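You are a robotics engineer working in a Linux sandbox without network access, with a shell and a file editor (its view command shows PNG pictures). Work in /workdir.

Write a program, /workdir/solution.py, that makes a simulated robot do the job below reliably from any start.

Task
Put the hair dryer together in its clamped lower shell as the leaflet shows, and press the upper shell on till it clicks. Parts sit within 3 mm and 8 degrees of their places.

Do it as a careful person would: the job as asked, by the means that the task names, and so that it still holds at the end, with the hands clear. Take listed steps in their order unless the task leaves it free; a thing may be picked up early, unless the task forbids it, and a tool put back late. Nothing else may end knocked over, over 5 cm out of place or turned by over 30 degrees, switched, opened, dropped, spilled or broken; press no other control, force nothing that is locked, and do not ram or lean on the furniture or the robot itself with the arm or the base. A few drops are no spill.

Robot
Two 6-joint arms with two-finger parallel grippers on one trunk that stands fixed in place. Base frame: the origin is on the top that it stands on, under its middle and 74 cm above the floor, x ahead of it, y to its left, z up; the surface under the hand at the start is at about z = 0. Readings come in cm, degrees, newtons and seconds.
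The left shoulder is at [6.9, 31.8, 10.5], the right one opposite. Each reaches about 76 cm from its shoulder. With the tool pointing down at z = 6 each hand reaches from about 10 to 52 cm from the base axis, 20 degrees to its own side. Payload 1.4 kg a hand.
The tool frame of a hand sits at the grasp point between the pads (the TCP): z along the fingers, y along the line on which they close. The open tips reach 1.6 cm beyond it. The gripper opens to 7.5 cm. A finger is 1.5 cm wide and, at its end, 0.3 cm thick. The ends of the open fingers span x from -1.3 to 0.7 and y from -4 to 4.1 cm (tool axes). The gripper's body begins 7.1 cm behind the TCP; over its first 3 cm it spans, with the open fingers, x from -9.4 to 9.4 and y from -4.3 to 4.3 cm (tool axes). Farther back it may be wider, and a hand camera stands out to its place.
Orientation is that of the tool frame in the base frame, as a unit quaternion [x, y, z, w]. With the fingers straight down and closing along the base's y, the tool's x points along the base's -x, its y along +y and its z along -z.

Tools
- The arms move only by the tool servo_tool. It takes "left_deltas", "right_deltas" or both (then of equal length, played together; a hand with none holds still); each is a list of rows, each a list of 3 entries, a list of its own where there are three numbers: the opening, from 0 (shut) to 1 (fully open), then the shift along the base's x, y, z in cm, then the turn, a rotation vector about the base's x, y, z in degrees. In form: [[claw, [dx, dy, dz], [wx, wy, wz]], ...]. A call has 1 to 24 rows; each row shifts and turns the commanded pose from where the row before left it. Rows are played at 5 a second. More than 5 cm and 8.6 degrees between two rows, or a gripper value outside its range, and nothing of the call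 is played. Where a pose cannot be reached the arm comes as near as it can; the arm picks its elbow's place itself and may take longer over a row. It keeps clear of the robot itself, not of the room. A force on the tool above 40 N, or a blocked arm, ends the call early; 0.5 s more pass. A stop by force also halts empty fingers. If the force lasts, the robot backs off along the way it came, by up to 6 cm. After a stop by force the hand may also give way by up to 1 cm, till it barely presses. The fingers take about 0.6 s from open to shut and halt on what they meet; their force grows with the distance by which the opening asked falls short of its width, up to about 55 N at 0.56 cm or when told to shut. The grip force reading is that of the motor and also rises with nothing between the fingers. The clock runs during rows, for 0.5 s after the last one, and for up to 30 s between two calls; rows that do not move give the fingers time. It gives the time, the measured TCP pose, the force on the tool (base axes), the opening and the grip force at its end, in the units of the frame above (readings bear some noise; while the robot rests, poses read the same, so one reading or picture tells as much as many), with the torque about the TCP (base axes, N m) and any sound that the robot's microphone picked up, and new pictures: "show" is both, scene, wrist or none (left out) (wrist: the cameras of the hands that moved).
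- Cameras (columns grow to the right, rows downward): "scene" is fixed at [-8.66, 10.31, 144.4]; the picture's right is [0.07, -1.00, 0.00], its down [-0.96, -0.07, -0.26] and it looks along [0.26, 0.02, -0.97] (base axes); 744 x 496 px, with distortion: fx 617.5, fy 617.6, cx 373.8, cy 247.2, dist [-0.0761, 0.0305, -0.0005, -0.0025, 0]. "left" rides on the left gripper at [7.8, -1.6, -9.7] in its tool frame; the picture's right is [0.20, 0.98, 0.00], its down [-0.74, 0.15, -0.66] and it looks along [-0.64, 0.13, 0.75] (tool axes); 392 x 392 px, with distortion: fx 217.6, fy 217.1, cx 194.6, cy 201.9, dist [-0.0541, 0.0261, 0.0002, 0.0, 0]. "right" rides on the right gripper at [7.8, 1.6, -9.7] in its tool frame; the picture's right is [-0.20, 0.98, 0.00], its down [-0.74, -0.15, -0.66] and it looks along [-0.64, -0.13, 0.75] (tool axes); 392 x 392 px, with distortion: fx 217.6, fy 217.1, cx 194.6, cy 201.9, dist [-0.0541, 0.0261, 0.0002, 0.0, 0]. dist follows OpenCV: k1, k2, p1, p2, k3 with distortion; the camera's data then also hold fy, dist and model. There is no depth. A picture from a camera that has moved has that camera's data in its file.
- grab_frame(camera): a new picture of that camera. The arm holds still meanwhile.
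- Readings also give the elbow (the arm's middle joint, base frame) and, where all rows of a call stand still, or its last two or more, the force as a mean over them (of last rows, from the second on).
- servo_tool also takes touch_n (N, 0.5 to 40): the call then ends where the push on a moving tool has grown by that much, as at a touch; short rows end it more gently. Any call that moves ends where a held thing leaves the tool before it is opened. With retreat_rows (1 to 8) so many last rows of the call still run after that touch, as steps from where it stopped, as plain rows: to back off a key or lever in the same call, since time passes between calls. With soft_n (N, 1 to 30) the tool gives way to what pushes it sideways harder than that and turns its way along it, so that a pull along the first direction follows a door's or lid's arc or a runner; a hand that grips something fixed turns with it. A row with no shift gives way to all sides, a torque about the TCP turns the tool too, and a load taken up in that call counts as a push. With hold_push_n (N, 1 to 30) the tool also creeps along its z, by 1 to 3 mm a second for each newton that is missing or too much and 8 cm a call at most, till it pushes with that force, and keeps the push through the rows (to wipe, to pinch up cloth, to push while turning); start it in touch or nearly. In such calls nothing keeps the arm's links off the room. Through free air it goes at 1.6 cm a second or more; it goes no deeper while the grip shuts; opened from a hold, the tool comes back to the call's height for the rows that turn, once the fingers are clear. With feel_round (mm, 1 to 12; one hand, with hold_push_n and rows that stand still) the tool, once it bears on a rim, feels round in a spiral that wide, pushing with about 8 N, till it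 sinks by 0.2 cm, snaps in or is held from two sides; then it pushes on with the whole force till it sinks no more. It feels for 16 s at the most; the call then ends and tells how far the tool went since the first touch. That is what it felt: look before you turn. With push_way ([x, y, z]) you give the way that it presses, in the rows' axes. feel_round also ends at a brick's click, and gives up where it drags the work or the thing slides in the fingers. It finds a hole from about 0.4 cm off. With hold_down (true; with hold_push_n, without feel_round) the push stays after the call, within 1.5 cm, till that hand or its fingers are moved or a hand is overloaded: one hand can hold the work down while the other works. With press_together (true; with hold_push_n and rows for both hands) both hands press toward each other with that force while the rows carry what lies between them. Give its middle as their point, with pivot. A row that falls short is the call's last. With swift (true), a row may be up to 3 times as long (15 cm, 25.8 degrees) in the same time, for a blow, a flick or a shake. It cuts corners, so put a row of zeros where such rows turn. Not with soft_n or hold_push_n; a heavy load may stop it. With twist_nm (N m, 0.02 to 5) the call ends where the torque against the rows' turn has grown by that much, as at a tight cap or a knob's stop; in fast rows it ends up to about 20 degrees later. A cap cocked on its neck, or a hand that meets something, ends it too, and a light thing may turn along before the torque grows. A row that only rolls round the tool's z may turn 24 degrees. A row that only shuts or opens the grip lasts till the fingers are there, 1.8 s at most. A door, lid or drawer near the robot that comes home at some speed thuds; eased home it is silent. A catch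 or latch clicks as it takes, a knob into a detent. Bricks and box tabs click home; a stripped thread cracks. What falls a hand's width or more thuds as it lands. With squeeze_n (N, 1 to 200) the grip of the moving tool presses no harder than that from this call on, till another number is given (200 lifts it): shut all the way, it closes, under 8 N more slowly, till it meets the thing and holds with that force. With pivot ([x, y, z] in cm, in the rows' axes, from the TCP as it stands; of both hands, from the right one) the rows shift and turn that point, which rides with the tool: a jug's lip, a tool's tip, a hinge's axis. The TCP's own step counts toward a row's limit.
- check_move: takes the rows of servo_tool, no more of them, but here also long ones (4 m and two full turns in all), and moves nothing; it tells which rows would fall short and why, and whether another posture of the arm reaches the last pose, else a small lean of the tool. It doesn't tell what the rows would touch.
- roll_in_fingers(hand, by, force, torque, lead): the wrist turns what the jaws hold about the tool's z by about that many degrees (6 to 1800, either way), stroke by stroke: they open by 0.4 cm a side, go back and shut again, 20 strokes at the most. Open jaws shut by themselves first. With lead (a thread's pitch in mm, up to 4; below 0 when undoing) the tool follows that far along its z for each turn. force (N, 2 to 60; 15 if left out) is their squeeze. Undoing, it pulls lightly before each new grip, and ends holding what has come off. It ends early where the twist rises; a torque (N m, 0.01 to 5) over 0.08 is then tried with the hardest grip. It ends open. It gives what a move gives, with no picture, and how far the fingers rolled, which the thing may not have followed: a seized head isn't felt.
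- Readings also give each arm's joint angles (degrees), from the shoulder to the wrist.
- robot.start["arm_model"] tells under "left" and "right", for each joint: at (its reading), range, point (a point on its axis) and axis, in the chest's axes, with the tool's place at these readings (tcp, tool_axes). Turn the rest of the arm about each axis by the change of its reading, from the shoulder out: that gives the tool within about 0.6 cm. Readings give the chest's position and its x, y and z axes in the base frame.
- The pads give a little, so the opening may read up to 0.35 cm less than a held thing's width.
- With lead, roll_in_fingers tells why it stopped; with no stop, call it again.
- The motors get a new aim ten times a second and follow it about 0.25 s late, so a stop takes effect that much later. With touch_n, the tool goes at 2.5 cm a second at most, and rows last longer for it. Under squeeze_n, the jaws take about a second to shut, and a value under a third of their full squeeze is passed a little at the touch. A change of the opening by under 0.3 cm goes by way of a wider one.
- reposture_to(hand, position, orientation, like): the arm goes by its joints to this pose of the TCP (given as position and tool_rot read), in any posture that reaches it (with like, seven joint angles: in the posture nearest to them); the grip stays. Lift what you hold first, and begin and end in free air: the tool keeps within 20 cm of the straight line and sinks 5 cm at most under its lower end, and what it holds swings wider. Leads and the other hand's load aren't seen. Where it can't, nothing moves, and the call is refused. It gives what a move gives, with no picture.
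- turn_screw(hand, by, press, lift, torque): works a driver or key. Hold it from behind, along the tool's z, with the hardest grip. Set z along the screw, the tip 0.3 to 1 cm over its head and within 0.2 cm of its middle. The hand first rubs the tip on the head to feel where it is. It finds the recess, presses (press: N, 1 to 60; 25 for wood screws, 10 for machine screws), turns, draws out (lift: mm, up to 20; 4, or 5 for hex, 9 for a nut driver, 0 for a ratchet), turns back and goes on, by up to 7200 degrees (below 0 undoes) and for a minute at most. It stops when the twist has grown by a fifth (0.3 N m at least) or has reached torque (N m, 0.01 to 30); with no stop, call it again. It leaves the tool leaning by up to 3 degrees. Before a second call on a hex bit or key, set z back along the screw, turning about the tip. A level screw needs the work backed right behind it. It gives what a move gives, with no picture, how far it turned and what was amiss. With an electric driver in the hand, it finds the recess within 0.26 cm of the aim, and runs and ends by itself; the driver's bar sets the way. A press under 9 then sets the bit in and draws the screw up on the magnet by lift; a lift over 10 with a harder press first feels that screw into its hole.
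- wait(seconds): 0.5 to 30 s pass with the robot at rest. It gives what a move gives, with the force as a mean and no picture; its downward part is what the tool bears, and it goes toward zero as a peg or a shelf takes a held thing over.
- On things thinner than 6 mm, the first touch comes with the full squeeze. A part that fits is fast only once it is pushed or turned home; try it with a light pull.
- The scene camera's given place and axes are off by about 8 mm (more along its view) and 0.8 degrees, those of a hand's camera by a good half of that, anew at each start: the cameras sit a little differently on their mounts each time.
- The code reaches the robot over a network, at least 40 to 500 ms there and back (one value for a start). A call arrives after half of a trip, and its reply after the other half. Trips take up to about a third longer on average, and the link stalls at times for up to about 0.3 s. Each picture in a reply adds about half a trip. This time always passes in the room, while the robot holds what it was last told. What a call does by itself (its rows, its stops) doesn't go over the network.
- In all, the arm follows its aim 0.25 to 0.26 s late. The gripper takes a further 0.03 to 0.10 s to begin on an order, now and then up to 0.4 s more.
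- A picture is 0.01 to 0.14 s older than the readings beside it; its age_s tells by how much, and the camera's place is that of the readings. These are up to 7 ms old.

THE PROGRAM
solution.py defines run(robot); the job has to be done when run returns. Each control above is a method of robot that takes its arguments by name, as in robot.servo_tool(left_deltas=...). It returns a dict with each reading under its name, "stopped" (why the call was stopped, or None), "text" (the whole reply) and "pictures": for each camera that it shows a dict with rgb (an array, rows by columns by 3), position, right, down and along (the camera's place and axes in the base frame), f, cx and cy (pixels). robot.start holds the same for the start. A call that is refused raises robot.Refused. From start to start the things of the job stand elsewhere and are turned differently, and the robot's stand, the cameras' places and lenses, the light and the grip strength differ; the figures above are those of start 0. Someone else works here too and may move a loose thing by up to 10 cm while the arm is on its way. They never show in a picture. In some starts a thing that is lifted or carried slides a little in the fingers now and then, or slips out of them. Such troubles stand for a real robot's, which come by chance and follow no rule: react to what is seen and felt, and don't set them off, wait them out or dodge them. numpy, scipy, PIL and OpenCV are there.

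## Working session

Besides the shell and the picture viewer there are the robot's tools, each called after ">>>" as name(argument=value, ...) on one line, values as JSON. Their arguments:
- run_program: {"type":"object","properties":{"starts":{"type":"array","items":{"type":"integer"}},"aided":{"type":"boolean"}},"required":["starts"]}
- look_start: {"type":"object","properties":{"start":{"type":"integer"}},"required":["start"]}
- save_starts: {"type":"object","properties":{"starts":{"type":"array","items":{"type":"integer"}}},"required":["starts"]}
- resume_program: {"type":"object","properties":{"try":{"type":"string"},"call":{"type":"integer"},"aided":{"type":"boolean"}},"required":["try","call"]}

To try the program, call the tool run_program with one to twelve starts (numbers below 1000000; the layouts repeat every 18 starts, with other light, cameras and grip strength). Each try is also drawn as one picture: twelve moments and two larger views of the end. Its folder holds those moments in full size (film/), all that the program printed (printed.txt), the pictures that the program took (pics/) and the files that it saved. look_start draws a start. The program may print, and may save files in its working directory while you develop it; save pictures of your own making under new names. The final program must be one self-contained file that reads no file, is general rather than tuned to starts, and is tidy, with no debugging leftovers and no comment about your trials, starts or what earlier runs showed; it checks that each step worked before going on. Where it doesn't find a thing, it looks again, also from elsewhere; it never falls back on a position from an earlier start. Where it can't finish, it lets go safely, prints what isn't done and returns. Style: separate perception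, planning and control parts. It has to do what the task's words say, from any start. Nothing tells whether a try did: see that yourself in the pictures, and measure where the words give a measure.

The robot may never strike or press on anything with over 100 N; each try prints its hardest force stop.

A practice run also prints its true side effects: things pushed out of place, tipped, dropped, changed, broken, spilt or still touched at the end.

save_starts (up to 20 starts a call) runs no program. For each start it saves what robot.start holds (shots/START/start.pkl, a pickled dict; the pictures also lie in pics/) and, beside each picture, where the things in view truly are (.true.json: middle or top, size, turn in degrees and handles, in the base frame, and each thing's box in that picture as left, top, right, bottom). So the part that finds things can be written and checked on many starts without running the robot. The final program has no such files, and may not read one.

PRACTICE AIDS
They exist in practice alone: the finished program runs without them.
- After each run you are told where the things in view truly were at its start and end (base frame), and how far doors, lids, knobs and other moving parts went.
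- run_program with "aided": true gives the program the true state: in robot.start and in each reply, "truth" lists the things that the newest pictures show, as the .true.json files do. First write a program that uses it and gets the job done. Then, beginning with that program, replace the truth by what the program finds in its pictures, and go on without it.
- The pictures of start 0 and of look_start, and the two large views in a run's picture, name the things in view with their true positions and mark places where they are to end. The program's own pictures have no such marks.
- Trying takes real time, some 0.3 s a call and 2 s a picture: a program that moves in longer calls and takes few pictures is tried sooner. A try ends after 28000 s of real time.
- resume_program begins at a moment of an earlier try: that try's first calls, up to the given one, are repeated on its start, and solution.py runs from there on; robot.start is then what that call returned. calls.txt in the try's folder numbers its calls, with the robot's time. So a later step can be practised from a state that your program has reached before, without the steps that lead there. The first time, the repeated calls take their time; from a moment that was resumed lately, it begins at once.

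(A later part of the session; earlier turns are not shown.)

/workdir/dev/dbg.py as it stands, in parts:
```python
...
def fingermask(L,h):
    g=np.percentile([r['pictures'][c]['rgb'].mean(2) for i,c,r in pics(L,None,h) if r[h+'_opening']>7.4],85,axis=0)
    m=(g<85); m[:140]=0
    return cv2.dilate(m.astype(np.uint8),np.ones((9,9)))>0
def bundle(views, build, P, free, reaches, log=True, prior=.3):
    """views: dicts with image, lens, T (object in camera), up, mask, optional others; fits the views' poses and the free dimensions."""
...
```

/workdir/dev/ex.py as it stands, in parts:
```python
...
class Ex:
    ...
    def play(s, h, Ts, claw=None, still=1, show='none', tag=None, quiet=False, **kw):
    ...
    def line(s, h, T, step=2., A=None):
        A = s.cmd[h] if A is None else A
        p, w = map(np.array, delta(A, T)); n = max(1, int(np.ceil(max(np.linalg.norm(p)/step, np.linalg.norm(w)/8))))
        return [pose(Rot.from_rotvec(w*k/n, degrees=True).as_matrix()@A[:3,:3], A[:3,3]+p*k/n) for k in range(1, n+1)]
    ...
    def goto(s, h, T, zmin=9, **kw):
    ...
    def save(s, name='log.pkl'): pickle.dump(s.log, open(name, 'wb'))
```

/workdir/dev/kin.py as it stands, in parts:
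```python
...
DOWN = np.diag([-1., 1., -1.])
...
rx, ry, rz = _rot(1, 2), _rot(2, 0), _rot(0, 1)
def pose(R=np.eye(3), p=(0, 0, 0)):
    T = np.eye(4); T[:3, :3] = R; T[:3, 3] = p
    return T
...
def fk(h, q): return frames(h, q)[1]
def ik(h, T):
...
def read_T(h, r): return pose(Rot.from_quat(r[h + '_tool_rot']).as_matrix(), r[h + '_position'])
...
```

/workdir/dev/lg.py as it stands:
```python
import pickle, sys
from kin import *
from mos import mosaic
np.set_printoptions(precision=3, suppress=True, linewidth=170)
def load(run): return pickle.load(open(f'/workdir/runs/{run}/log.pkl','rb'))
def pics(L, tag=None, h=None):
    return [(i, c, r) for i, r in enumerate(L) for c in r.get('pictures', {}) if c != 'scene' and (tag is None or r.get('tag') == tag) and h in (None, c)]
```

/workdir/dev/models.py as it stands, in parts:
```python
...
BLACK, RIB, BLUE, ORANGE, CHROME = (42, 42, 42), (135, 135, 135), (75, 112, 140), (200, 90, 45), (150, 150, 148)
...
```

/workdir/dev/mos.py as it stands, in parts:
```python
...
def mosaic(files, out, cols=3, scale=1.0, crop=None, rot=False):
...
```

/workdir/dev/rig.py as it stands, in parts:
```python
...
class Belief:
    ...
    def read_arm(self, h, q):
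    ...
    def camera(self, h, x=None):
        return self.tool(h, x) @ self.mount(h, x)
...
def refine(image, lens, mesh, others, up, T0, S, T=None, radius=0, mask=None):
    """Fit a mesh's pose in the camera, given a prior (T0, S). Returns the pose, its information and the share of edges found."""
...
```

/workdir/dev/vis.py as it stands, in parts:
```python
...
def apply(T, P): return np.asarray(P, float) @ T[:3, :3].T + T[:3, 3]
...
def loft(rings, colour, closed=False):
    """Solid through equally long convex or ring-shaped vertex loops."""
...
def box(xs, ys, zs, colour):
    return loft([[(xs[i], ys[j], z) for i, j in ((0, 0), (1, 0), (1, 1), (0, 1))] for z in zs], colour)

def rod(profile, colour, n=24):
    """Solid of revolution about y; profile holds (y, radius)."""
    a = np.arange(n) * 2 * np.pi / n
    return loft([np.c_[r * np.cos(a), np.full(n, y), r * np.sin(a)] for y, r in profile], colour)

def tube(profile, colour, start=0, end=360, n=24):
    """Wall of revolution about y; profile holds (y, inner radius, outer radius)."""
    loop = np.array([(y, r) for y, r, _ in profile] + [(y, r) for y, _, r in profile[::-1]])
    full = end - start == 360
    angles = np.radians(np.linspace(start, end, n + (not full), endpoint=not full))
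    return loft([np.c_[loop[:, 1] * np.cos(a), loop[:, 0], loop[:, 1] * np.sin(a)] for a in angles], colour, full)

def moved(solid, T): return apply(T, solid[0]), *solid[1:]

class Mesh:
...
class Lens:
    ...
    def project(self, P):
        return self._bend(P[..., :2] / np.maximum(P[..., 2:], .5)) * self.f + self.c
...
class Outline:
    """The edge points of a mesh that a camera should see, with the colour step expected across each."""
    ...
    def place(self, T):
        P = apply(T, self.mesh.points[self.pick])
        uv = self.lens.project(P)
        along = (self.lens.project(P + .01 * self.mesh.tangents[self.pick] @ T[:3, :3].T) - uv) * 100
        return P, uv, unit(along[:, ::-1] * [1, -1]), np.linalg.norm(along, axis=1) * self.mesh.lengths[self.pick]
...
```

View /workdir/tmp/a.png

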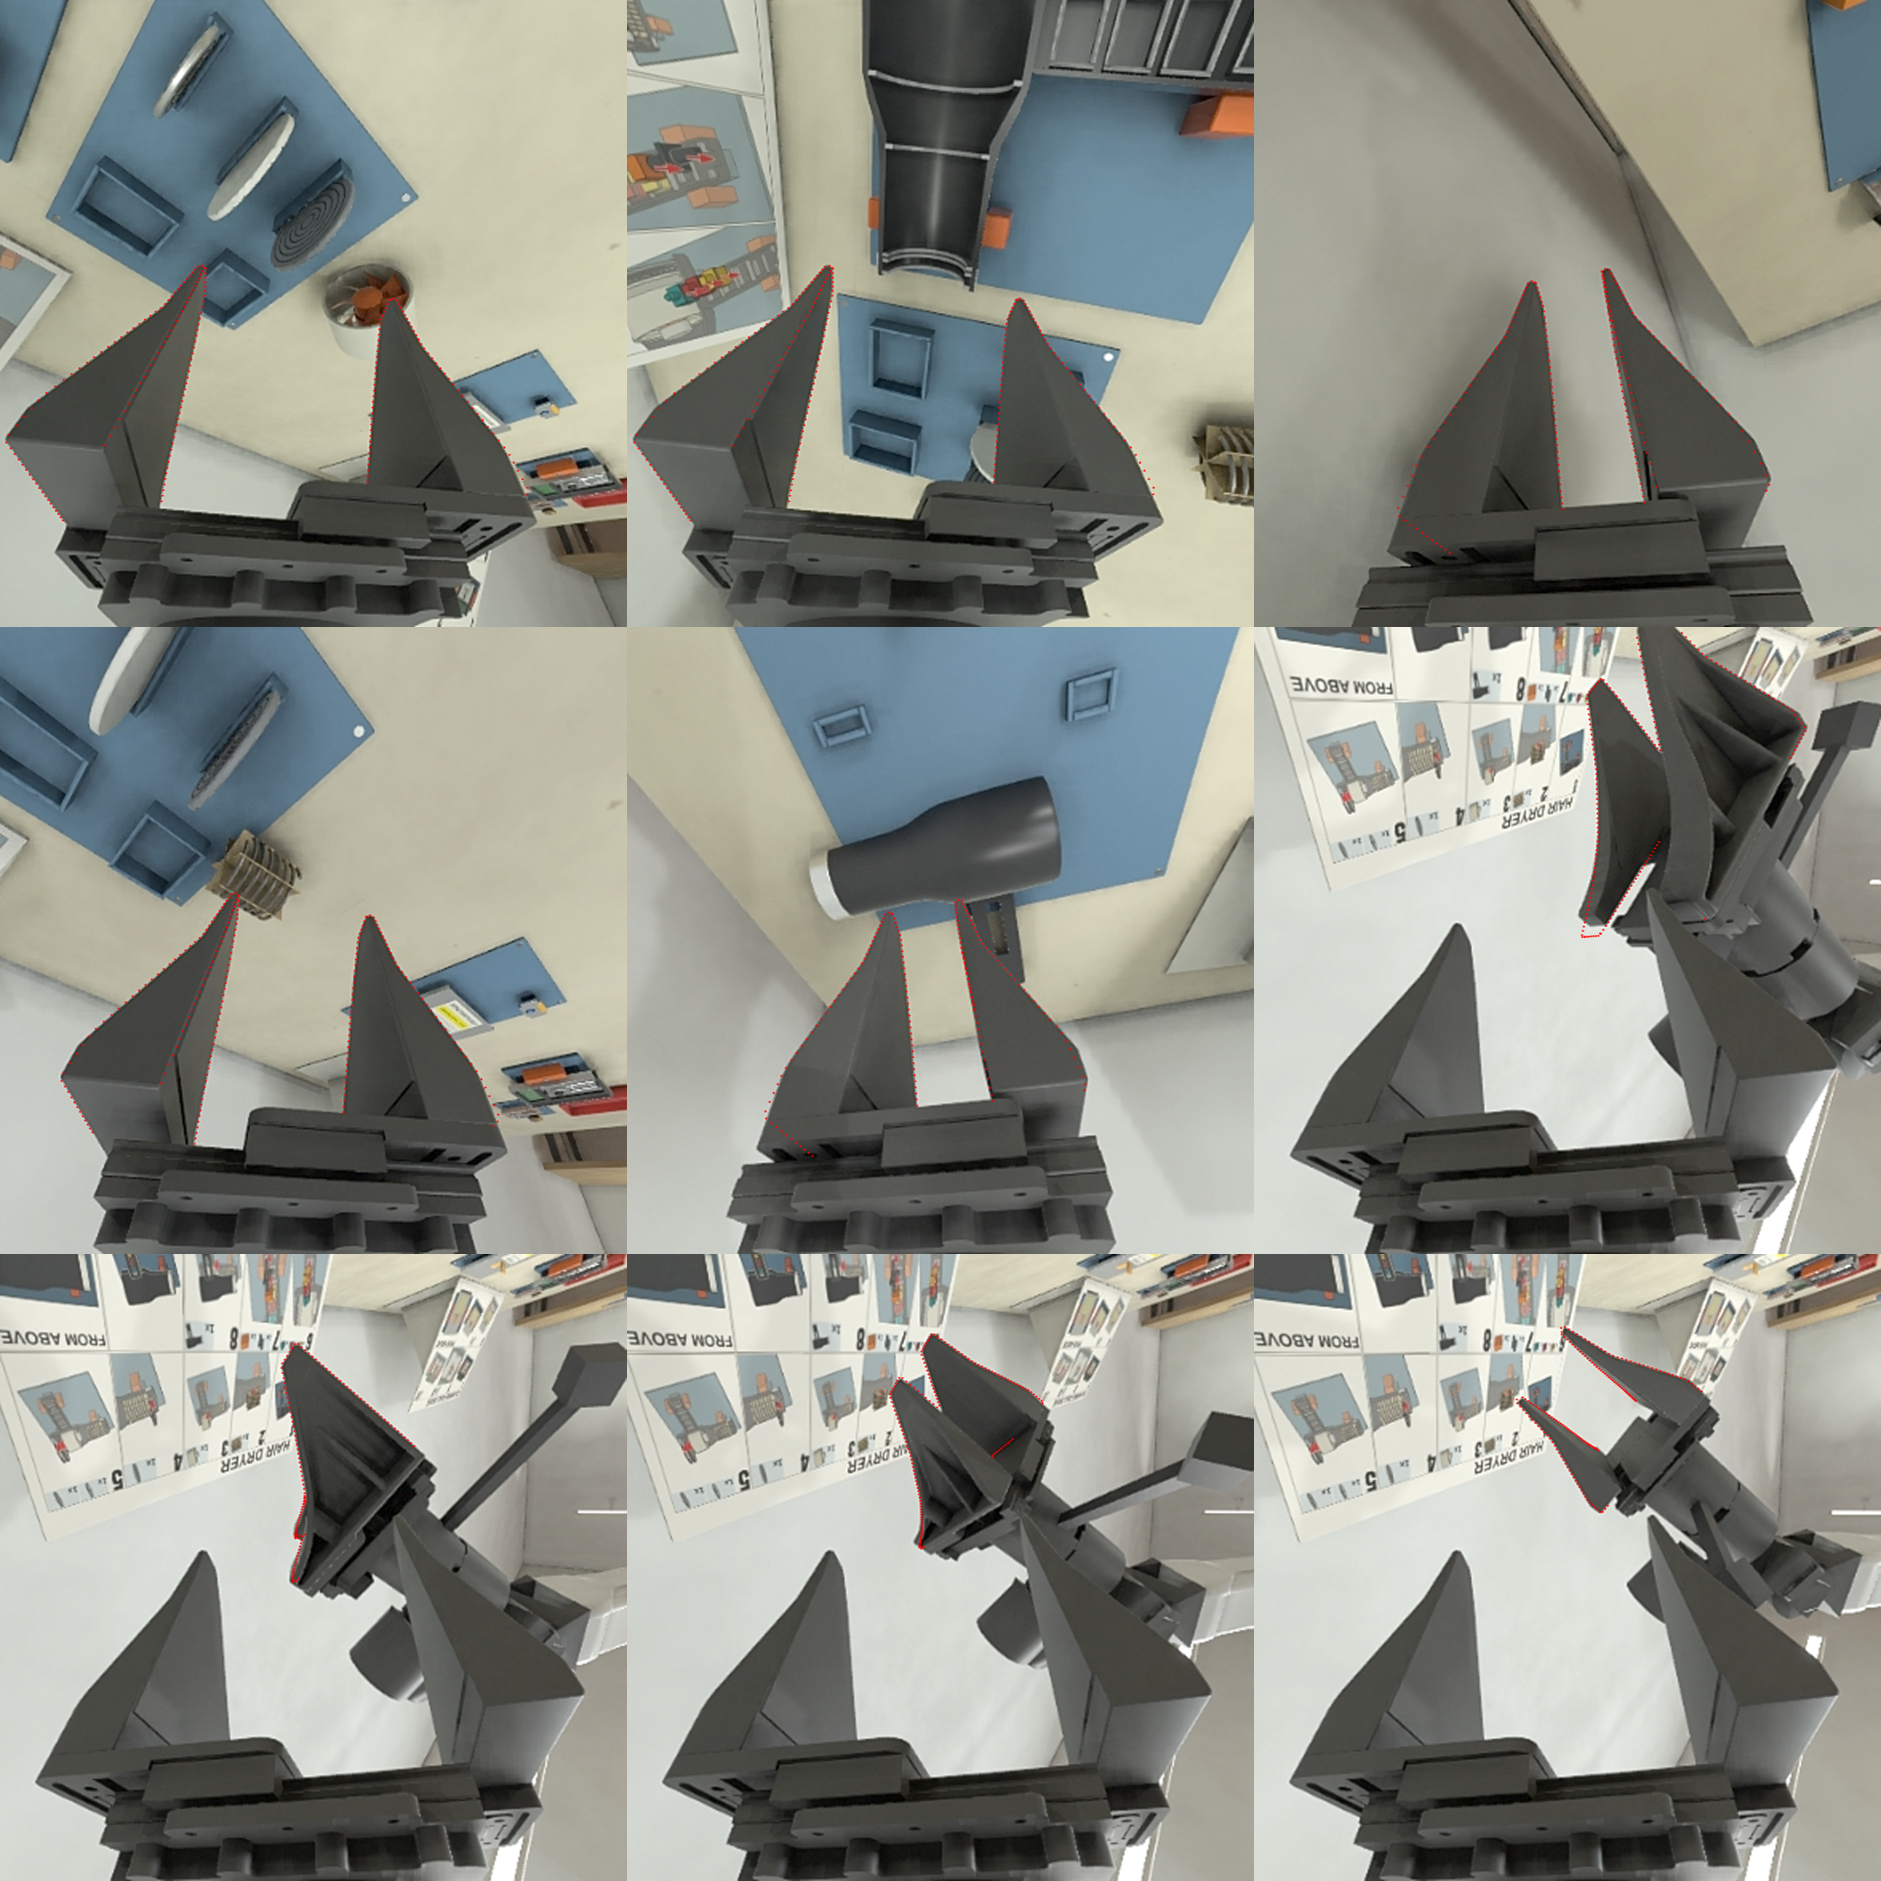

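```bash
cd /workdir
cat > tmp/p1.py <<'E'
import sys; sys.path.insert(0,'dev')
from dbg import *
from rig import *
import collections
def crops(run,name,tag=None,half=4.5,size=400):
    L=load(run); B=pickle.load(open(f'tmp/B_{run}.pkl','rb')); out=[]; tr={}
    for i,r in enumerate(L):
        for t in r.get('truth',[]): tr[t['name']]=t
        for h in BASE:
            if h+'_position' in r: B.read_arm(h,ik(h,read_T(h,r)))
        if r.get('tag')==(tag or name):
            for h,p in r['pictures'].items():
                P=apply(inv(B.camera(h)),tr[name]['centre']); lens=Lens(p); uv=lens.project(P); s=half*217/P[2]
                M=np.array([[2*s/size,0,uv[0]-s],[0,2*s/size,uv[1]-s]])
                im=cv2.warpAffine(p['rgb'],M,(size,size),flags=cv2.INTER_CUBIC|cv2.WARP_INVERSE_MAP); out.append((255*(im/255.)**.65).astype(np.uint8))
    return out
if __name__=='__main__':
    for run in ('004_start10','005_start2','005_start3'): print(run,collections.Counter(r.get('tag') for i,c,r in pics(load(run))))
    mosaic(crops('004_start10','heater coil')+crops('004_start10','fan motor',half=5.5),'tmp/a.png',cols=4,rot=True)
E
rm -f tmp/a.png; python tmp/p1.py
```

```text
004_start10 Counter({'fix': 35, 'grip': 10, 'heater coil': 6, 'fan motor': 6, 'lint filter': 6, 'capacitor': 6, 'cord sleeve': 6, 'upper dryer shell': 6, None: 2, 'fr0': 1})
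005_start2 Counter({'fix': 14, 'grip': 8, 'upper dryer shell': 8, 'other': 6, 'rack': 4, None: 2})
005_start3 Counter({'fix': 14, 'grip': 8, 'upper dryer shell': 8, 'other': 6, 'rack': 4, None: 2})
```

View /workdir/tmp/a.png

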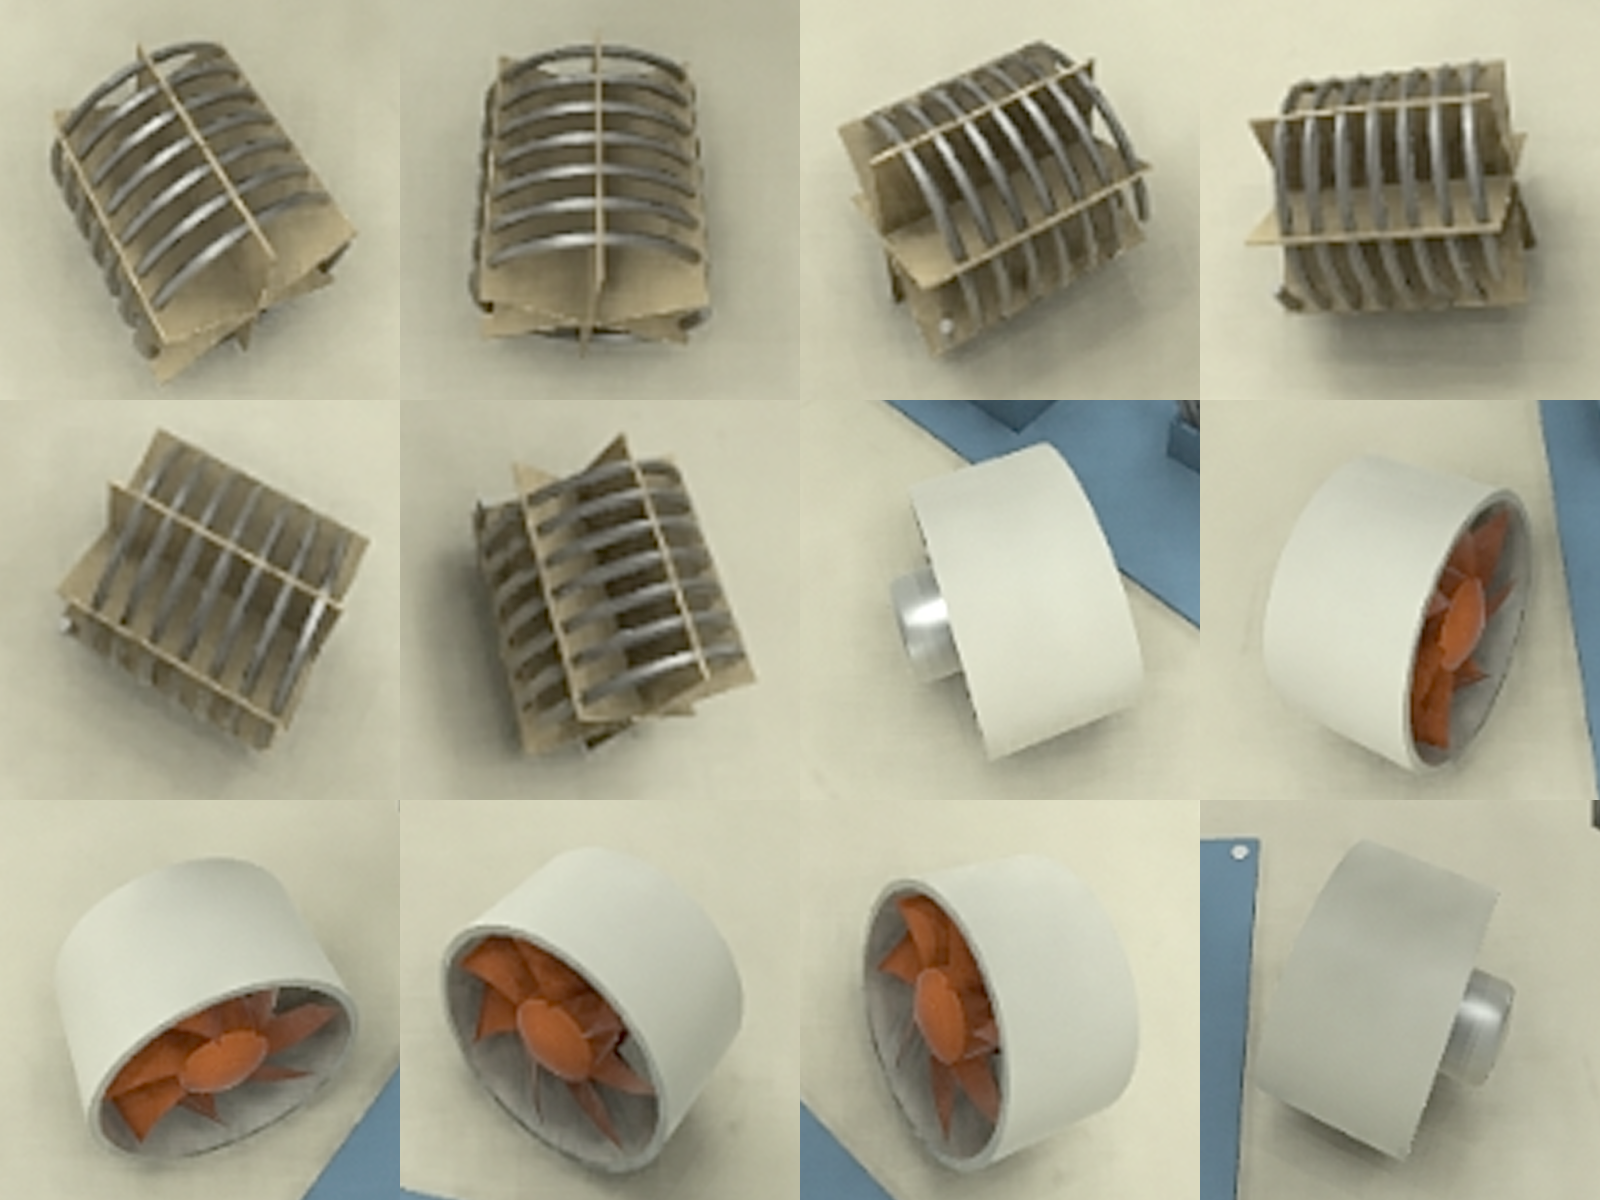

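```bash
cd /workdir && rm -f tmp/a.png tmp/b.png; python -c "
import sys; sys.path.insert(0,'tmp')
from p1 import *
mosaic(crops('004_start10','capacitor',half=2.5,size=300)+crops('004_start10','cord sleeve',half=3.5,size=300)+crops('004_start10','lint filter',half=9,size=300),'tmp/a.png',cols=6,rot=True)
mosaic(crops('004_start10','upper dryer shell',half=13)+crops('005_start3','upper dryer shell',half=13)[:6],'tmp/b.png',cols=4,rot=True)
"
```

```text
(no output)
```

View /workdir/tmp/a.png

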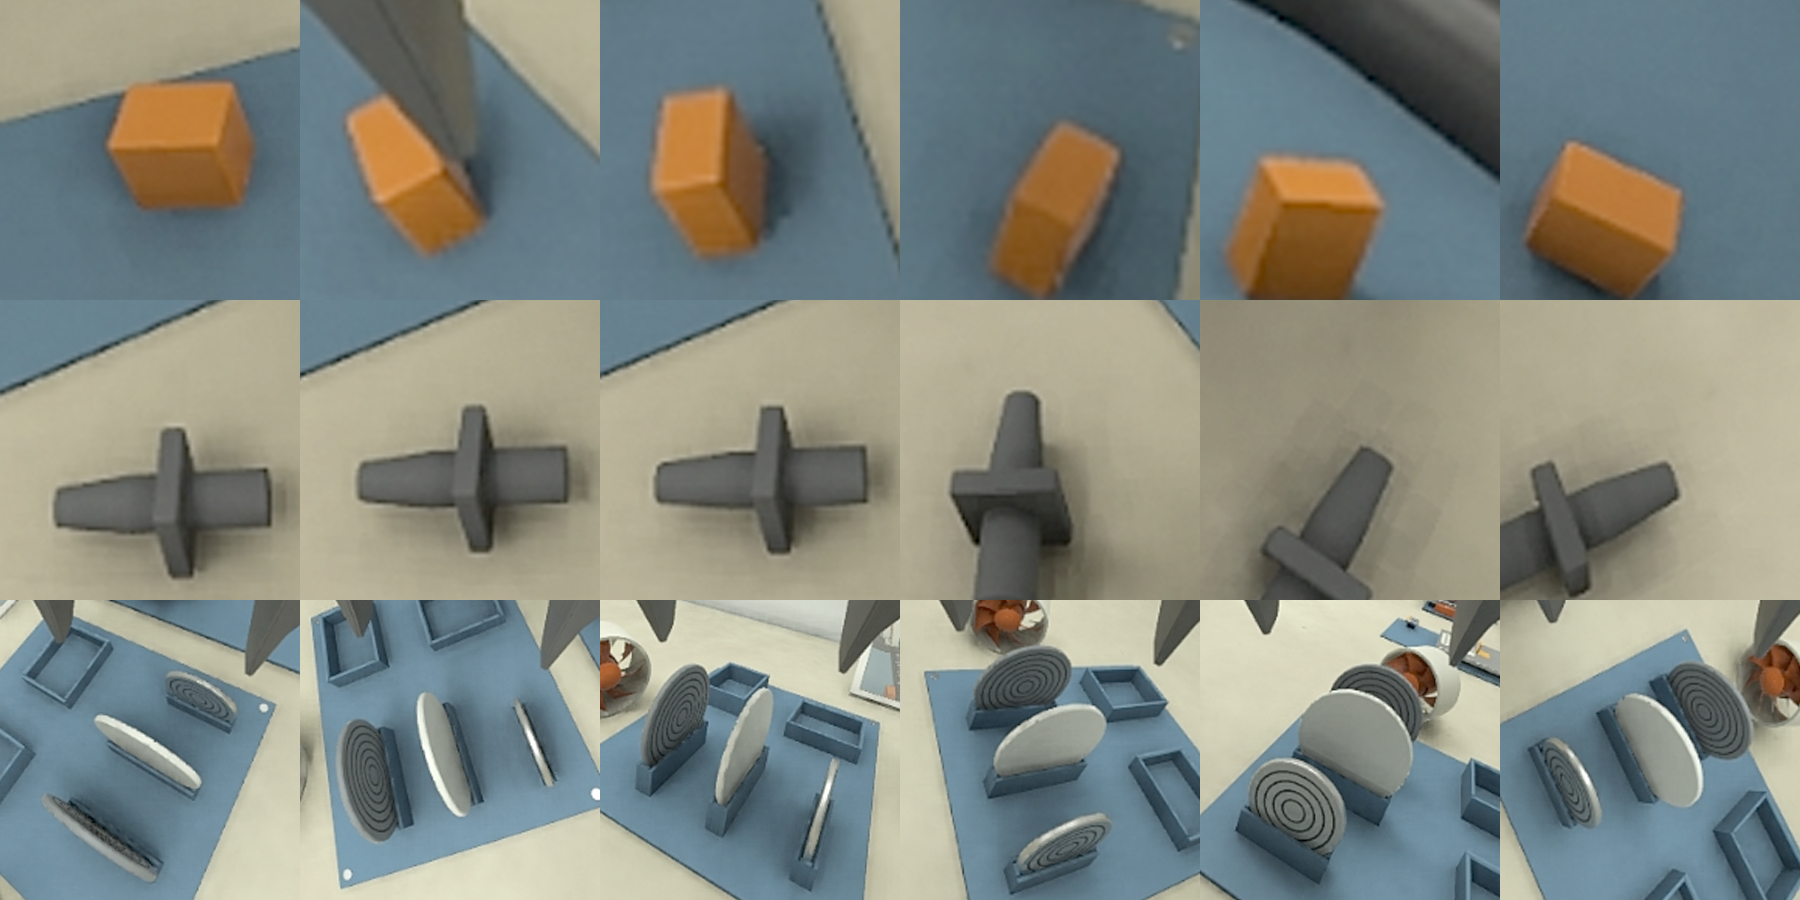

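View /workdir/tmp/b.png

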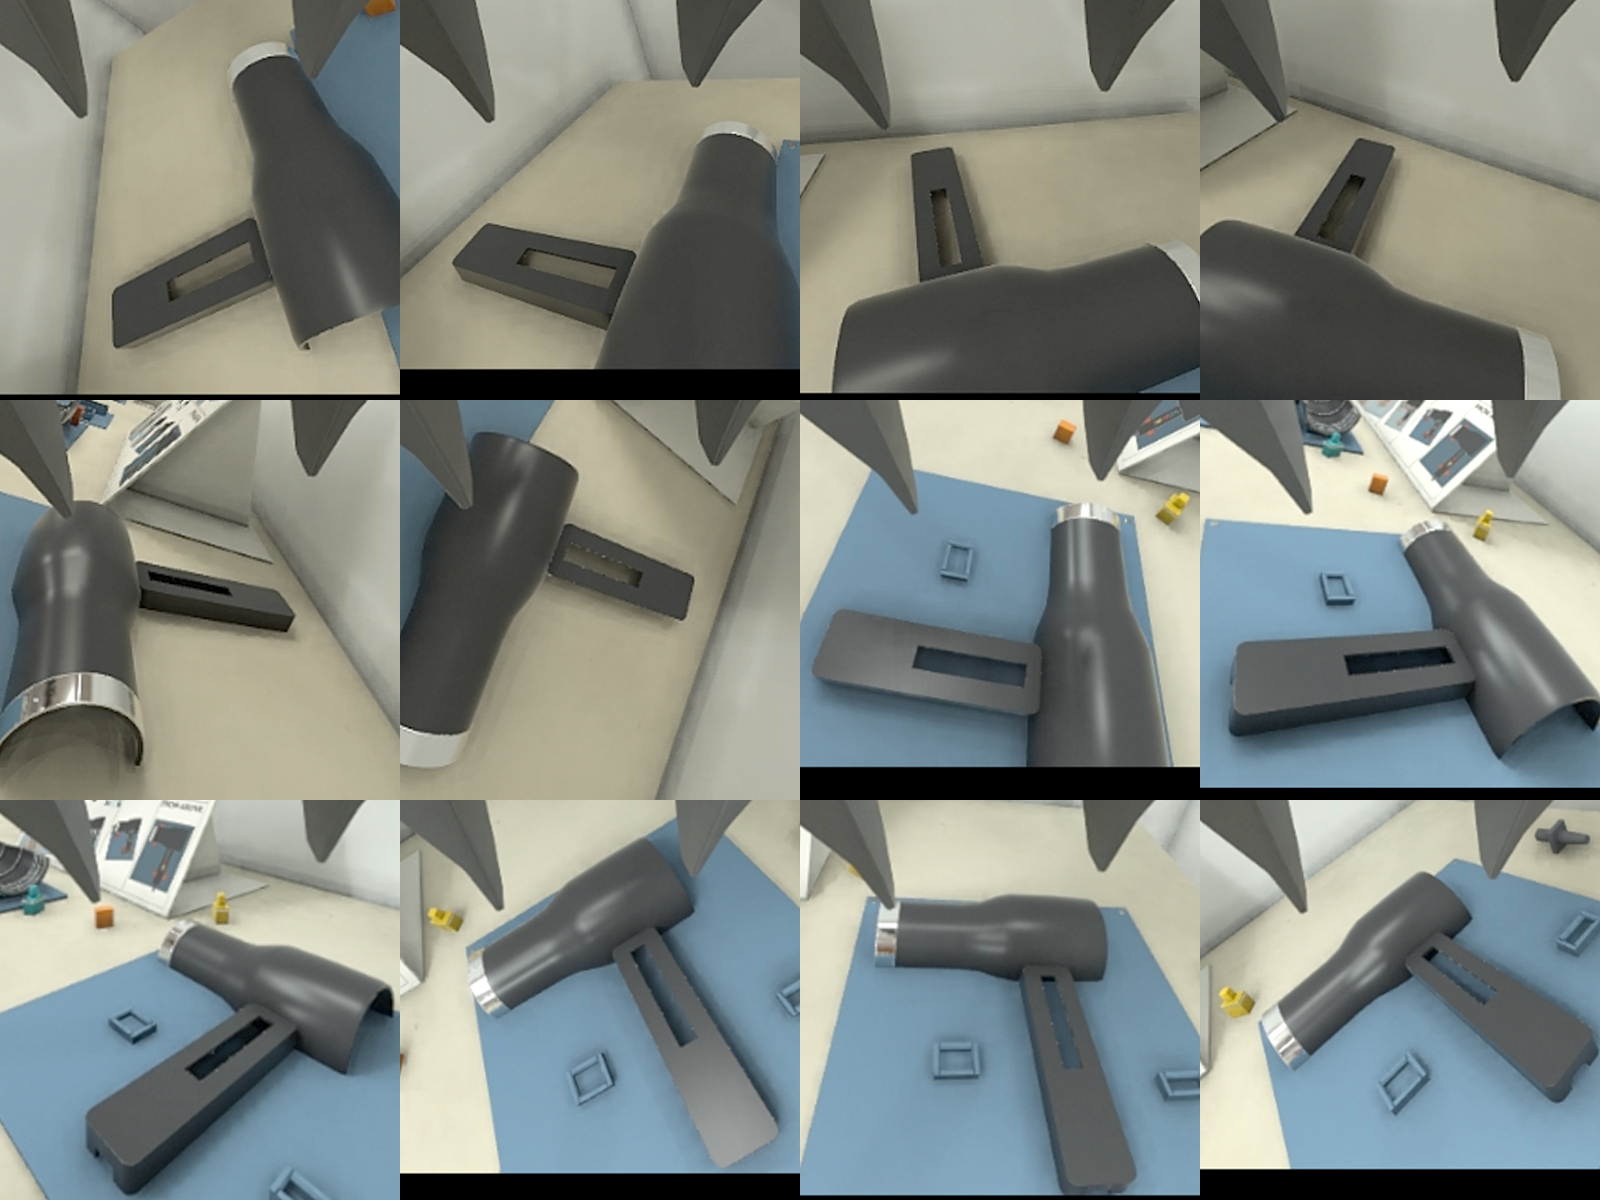

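```bash
cd /workdir && cat >> dev/models.py <<'E'

TAN, WIRE, PALE, METAL, RUST, GREY, AMBER = (165, 145, 95), (75, 72, 65), (200, 200, 190), (135, 135, 135), (140, 55, 15), (60, 60, 60), (205, 110, 35)
HEATER = dict(ft=.05, hr=2.35, hwire=.14, hp=.68, hph=0., hl=2.7, hR=2.6)
def heater(p):
    globals().update(p)
    S = [moved(box((-hR, hR), (-hl, hl), (-ft, ft), TAN), pose(ry(a))) for a in (30, 90, 150)]
    t = np.linspace(-3.5, 3.5, 7 * 12 + 1); a = 2 * np.pi * t * p.get('hand', 1) + hph
    ring = [np.c_[(hr + hwire * np.cos(b)) * np.sin(a), hp * t + hwire * np.sin(b), (hr + hwire * np.cos(b)) * np.cos(a)] for b in np.arange(4) * np.pi / 2]
    return S + [loft(np.stack(ring, 1), WIRE)], []
FAN = dict(fR=3.6, fr=3.3, fl=2., mr=1.3, ml=3.4, ir=1.1, iy=-1.85)
def fan(p):
    globals().update(p)
    return [tube([(-fl, fr, fR), (fl, fr, fR)], PALE, n=36), rod([(0, mr), (ml - .15, mr), (ml, mr - .15)], METAL)], [rod([(-1.3, 3.1), (0, 3.1)], RUST), rod([(0, 3.2), (1.6, 3.2)], (105, 100, 90)), rod([(iy, ir), (0, ir)], RUST)]
SLEEVE = dict(st=.25, sa=1.1, sb=1.2, sr=.55, s0=1.9, s1=-.9, s2=-2.7, sr2=.4, szc=0.)
def sleeve(p):
    globals().update(p)
    return [box((-st, st), (-sa, sa), (-sb, sb), GREY), moved(rod([(s2, sr2), (s1, sr), (s0, sr)], GREY, 16), pose(rz(-90), (0, 0, szc)))], []
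CAP = dict(ca=.55, cb=.9, cc=1.05)
def capacitor(p):
    globals().update(p)
    return [box((-ca, ca), (-cb, cb), (-cc, cc), AMBER)], []
SHELL = dict(uR=4., ur=3., uw=.35, u0=-5., u1=2.3, u2=4.8, ur1=3.05, u2b=6.5, u3=11., u4=12.45, ux=-16.6, ux1=-3.9, uy=1.8, uz=1.5, wx0=-11., wx1=-4.9, wy=.6, uc=.2)
def shell(p):
    globals().update(p)
    S = [tube([(y, a - uw, a) for y, a in ((u0, uR), (u1, uR), (u2, ur1), (u2b, ur), (u3, ur))], BLACK, 0, 180, 14)]
    ring = lambda x0, x1, y, z: [(x0, -y, z), (x1, -y, z), (x1, y, z), (x0, y, z)]
    S += [loft([ring(ux, ux1, uy, 0), ring(ux, ux1, uy, uz), ring(wx0, wx1, wy, uz), ring(wx0, wx1, wy, uz - .3), ring(ux + .3, ux1 - .3, uy - .3, uz - .3), ring(ux + .3, ux1 - .3, uy - .3, 0)], BLACK, True)]
    return S + [tube([(u3, ur - uw, ur), (u4, ur - uw, ur)], (185, 185, 180), 0, 180, 14)], []
RACK = dict(rx0=-6.6, rx1=13.3, ry0=-8., ry1=8., rz1=.3, dz=4.1, nx=-1., nzz=3., dy=5., ha=2.9, hb=.5, hh=2., hn=2.1, hnz=1.6, dR=3.6, dr=2.6)
def rack(p):
    globals().update(p)
    S = [box((rx0, rx1), (ry0, ry1), (0, rz1), BLUE)]
    for x, y, z, r, a, h, c in ((0, 0, dz, dR, ha, hh, PALE), (0, dy, dz, dR, ha, hh, (85, 85, 85)), (nx, -dy, nzz, dr, hn, hnz, (125, 125, 120))):
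        S += [box((x - a, x + a), (y - hb, y + hb), (rz1, h), BLUE), moved(rod([(-.2, r), (.2, r)], c, 36), pose(p=(x, y, z)))]
    return S, []
E
cat > tmp/p2.py <<'E'
import sys; sys.path.insert(0,'dev')
from dbg import *
from rig import *
from models import *
def views(run,name,tag,local,mesh,flip=0,yawfix=None):
    L=load(run); B=pickle.load(open(f'tmp/B_{run}.pkl','rb')); out=[]; tr={}; M={h:fingermask(L,h) for h in BASE}
    for i,r in enumerate(L):
        for t in r.get('truth',[]): tr[t['name']]=t
        for h in BASE:
            if h+'_position' in r: B.read_arm(h,ik(h,read_T(h,r)))
        if r.get('tag')==tag:
            for h,p in r['pictures'].items():
                t=tr[name]; W=pose(rz(t['yaw']+90+flip),t['centre'])@pose(p=local); C=B.camera(h); T0=inv(C)@W; lens=Lens(p); im=p['rgb'].astype(np.float32)
                S=np.diag(np.array([.6,.6,.4,.02,.02,.03])**2); mask=M[h] if r[h+'_opening']>7 else M[h]&False
                o=refine(im,lens,mesh,[],C[2,:3],T0,S,radius=24,mask=mask)
                if o is None: continue
                out.append(dict(image=im,lens=lens,T=o[0],T0=T0,up=C[2,:3],mask=mask,share=o[3],info=np.linalg.inv(S)))
    print(name,[round(v['share'],2) for v in out]); return out
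def show(vs,mesh,half,size=400):
    out=[]
    for v in vs:
        o=Outline(v['lens'],mesh,v['T'],[],v['up']); uv=o.place(v['T'])[1]; c=(uv.min(0)+uv.max(0))/2; s=(uv.max(0)-uv.min(0)).max()*.6
        M=np.array([[2*s/size,0,c[0]-s],[0,2*s/size,c[1]-s]]); im=cv2.warpAffine(v['image'],M,(size,size),flags=cv2.INTER_CUBIC|cv2.WARP_INVERSE_MAP); im=(255*(np.clip(im,0,255)/255.)**.65).astype(np.uint8)
        for u in (uv-c+s)*size/2/s: cv2.circle(im,tuple(int(x*16) for x in u),16,(255,0,0),-1,cv2.LINE_AA,4)
        out.append(im)
    return out
def M(b,p): S,B=b(p); return Mesh(S,blind=B)
if __name__=='__main__':
    R='004_start10'; ims=[]
    for hand in (1,-1):
        for ph in (0,1.57,3.14,-1.57): print(hand,ph,end=' '); views(R,'heater coil','heater coil',(0,0,0),M(heater,{**HEATER,'hand':hand,'hph':ph}))
    for fl in (0,180): views(R,'fan motor','fan motor',(0,-.7,0),M(fan,FAN),fl)
    for fl in (0,180): views(R,'cord sleeve','cord sleeve',(.4,0,0),M(sleeve,SLEEVE),fl)
    for name,tag,loc,b,P,free in (('fan motor','fan motor',(0,-.7,0),fan,FAN,['fr','fl','mr','ml']),('cord sleeve','cord sleeve',(.4,0,0),sleeve,SLEEVE,['st','sa','sr','s0','s1','s2','sr2','szc']),
        ('capacitor','capacitor',(0,0,0),capacitor,CAP,['ca','cc']),('lint filter','lint filter',(0,0,-4.1),rack,RACK,['rx0','rx1','ry0','ry1','ha','hb','hh','hn','hnz'])):
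        vs=views(R,name,tag,loc,M(b,P)); P=bundle(vs,b,P,free,(12,8,5,3,2,2) if b is rack else (4,3,2,2),log=False,prior=1 if b is rack else .3); print(P); ims+=show(vs[:4],M(b,P),0)
    mosaic(ims,'tmp/a.png',cols=4,rot=True)
E
rm -f tmp/a.png; python tmp/p2.py
```

```text
1 0 heater coil [np.float64(0.5), np.float64(0.61), np.float64(0.5), np.float64(0.39), np.float64(0.46), np.float64(0.37)]
1 1.57 heater coil [np.float64(0.48), np.float64(0.58), np.float64(0.45), np.float64(0.4), np.float64(0.48), np.float64(0.41)]
1 3.14 heater coil [np.float64(0.59), np.float64(0.58), np.float64(0.48), np.float64(0.42), np.float64(0.54), np.float64(0.5)]
1 -1.57 heater coil [np.float64(0.62), np.float64(0.63), np.float64(0.5), np.float64(0.48), np.float64(0.51), np.float64(0.49)]
-1 0 heater coil [np.float64(0.46), np.float64(0.41), np.float64(0.44), np.float64(0.39), np.float64(0.44), np.float64(0.37)]
-1 1.57 heater coil [np.float64(0.44), np.float64(0.43), np.float64(0.43), np.float64(0.38), np.float64(0.44), np.float64(0.34)]
-1 3.14 heater coil [np.float64(0.47), np.float64(0.43), np.float64(0.46), np.float64(0.44), np.float64(0.52), np.float64(0.4)]
-1 -1.57 heater coil [np.float64(0.39), np.float64(0.39), np.float64(0.44), np.float64(0.43), np.float64(0.5), np.float64(0.4)]
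fan motor [np.float64(0.41), np.float64(0.54), np.float64(0.65), np.float64(0.66), np.float64(0.5), np.float64(0.29)]
fan motor [np.float64(0.41), np.float64(0.49), np.float64(0.44), np.float64(0.53), np.float64(0.48), np.float64(0.3)]
cord sleeve [np.float64(0.72), np.float64(0.78), np.float64(0.73), np.float64(0.73), np.float64(0.23), np.float64(0.77)]
cord sleeve [np.float64(0.64), np.float64(0.64), np.float64(0.62), np.float64(0.55), np.float64(0.25), np.float64(0.26)]
fan motor [np.float64(0.41), np.float64(0.54), np.float64(0.65), np.float64(0.66), np.float64(0.5), np.float64(0.29)]
{'fR': 3.6, 'fr': 3.383, 'fl': 2.05, 'mr': 1.346, 'ml': 3.28, 'ir': 1.1, 'iy': -1.85}
cord sleeve [np.float64(0.72), np.float64(0.78), np.float64(0.73), np.float64(0.73), np.float64(0.23), np.float64(0.77)]
{'st': 0.263, 'sa': 1.103, 'sb': 1.2, 'sr': 0.63, 's0': 2.118, 's1': -0.948, 's2': -2.689, 'sr2': 0.435, 'szc': -0.021}
capacitor [np.float64(0.52), np.float64(0.68), np.float64(0.4), np.float64(0.48), np.float64(0.54), np.float64(0.63)]
{'ca': 0.552, 'cb': 0.9, 'cc': 1.018}
lint filter [np.float64(0.5), np.float64(0.58), np.float64(0.4), np.float64(0.55), np.float64(0.5), np.float64(0.65)]
{'rx0': -5.505, 'rx1': 15.291, 'ry0': -8.026, 'ry1': 8.573, 'rz1': 0.3, 'dz': 4.1, 'nx': -1.0, 'nzz': 3.0, 'dy': 5.0, 'ha': 3.265, 'hb': 0.593, 'hh': 2.966, 'hn': 2.472, 'hnz': 2.108, 'dR': 3.6, 'dr': 2.6}
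```

View /workdir/tmp/a.png

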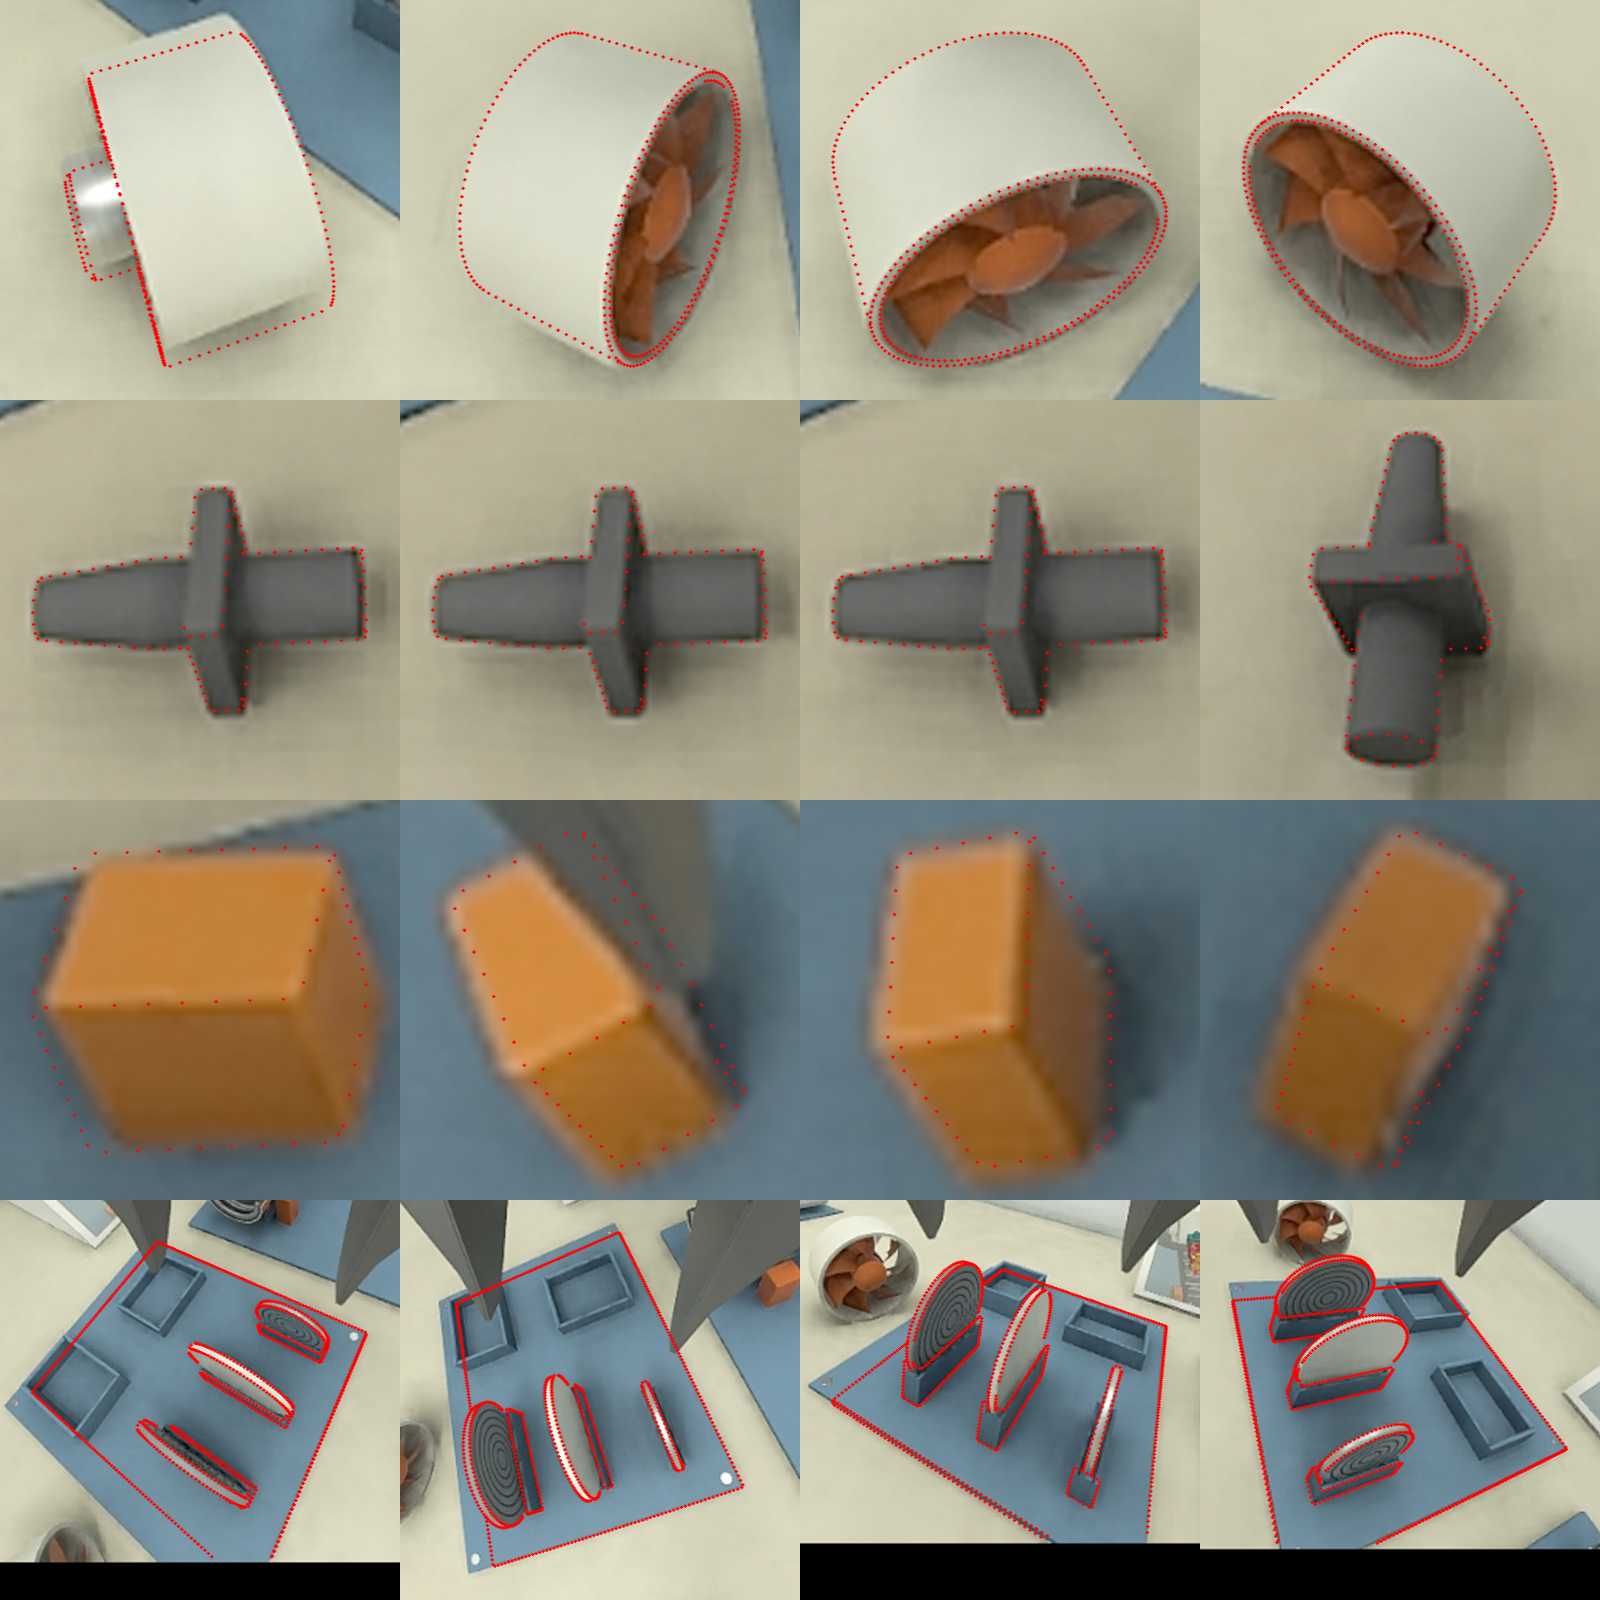

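```bash
cd /workdir
cat > solution.py <<'E'
import sys; sys.path.insert(0, '/workdir/dev')
from ex import *
def run(robot):
    e = Ex(robot); h = 'left'; e.leaf = (62, 18, -90); rng = np.random.default_rng(0)
    def J(qs, tag, **kw): return e.play(h, [fk(h, q) for q in qs], tag=tag, quiet=True, **{'still': 0, **kw})
    try:
        T = pose(ry(-5)@DOWN, [33, 19, 12.5]); e.goto(h, T, zmin=5); q0 = ik(h, T)
        for j in (0, 1, 2, 3, 5):
            q = q0.copy()
            for k, s in enumerate([1]*10+[-1]*18+[1]*8):
                q[j] += s*(.08 if j in (0, 3, 5) else .13); J([q], f'stair{j}')
        for k in range(24):
            way = rng.choice([-1, 1], 6); q = q0+rng.uniform(-.3, .3, 6)
            n = (2, 6)[k % 2]
            J([q-way*1.5]*3+[q-way*1.5*(1-i/n) for i in range(1, n+1)], f'approach{n}', show='wrist' if k < 12 else 'none')
        for k in range(12):
            q = q0+rng.uniform(-.3, .3, 6); db = np.array([.27,.55,.5,.3,.27,.35])
            J([q+db*a*s for a, s in zip(np.linspace(2.6, .8, 10), [1, -1]*5) for _ in range(2)]+[q], 'dither')
        for k in range(3):
            e.play(h, e.line(h, pose(p=(0, 0, 1))@T), tag='top', quiet=True)
            for i in range(12): e.play(h, e.line(h, pose(p=(0, 0, -.3))@e.cmd[h], step=(.31, .16, .08)[k]), still=0, tag=f'down{k}', quiet=True)
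    finally:
        e.save()
E
```

```text
(no output)
```

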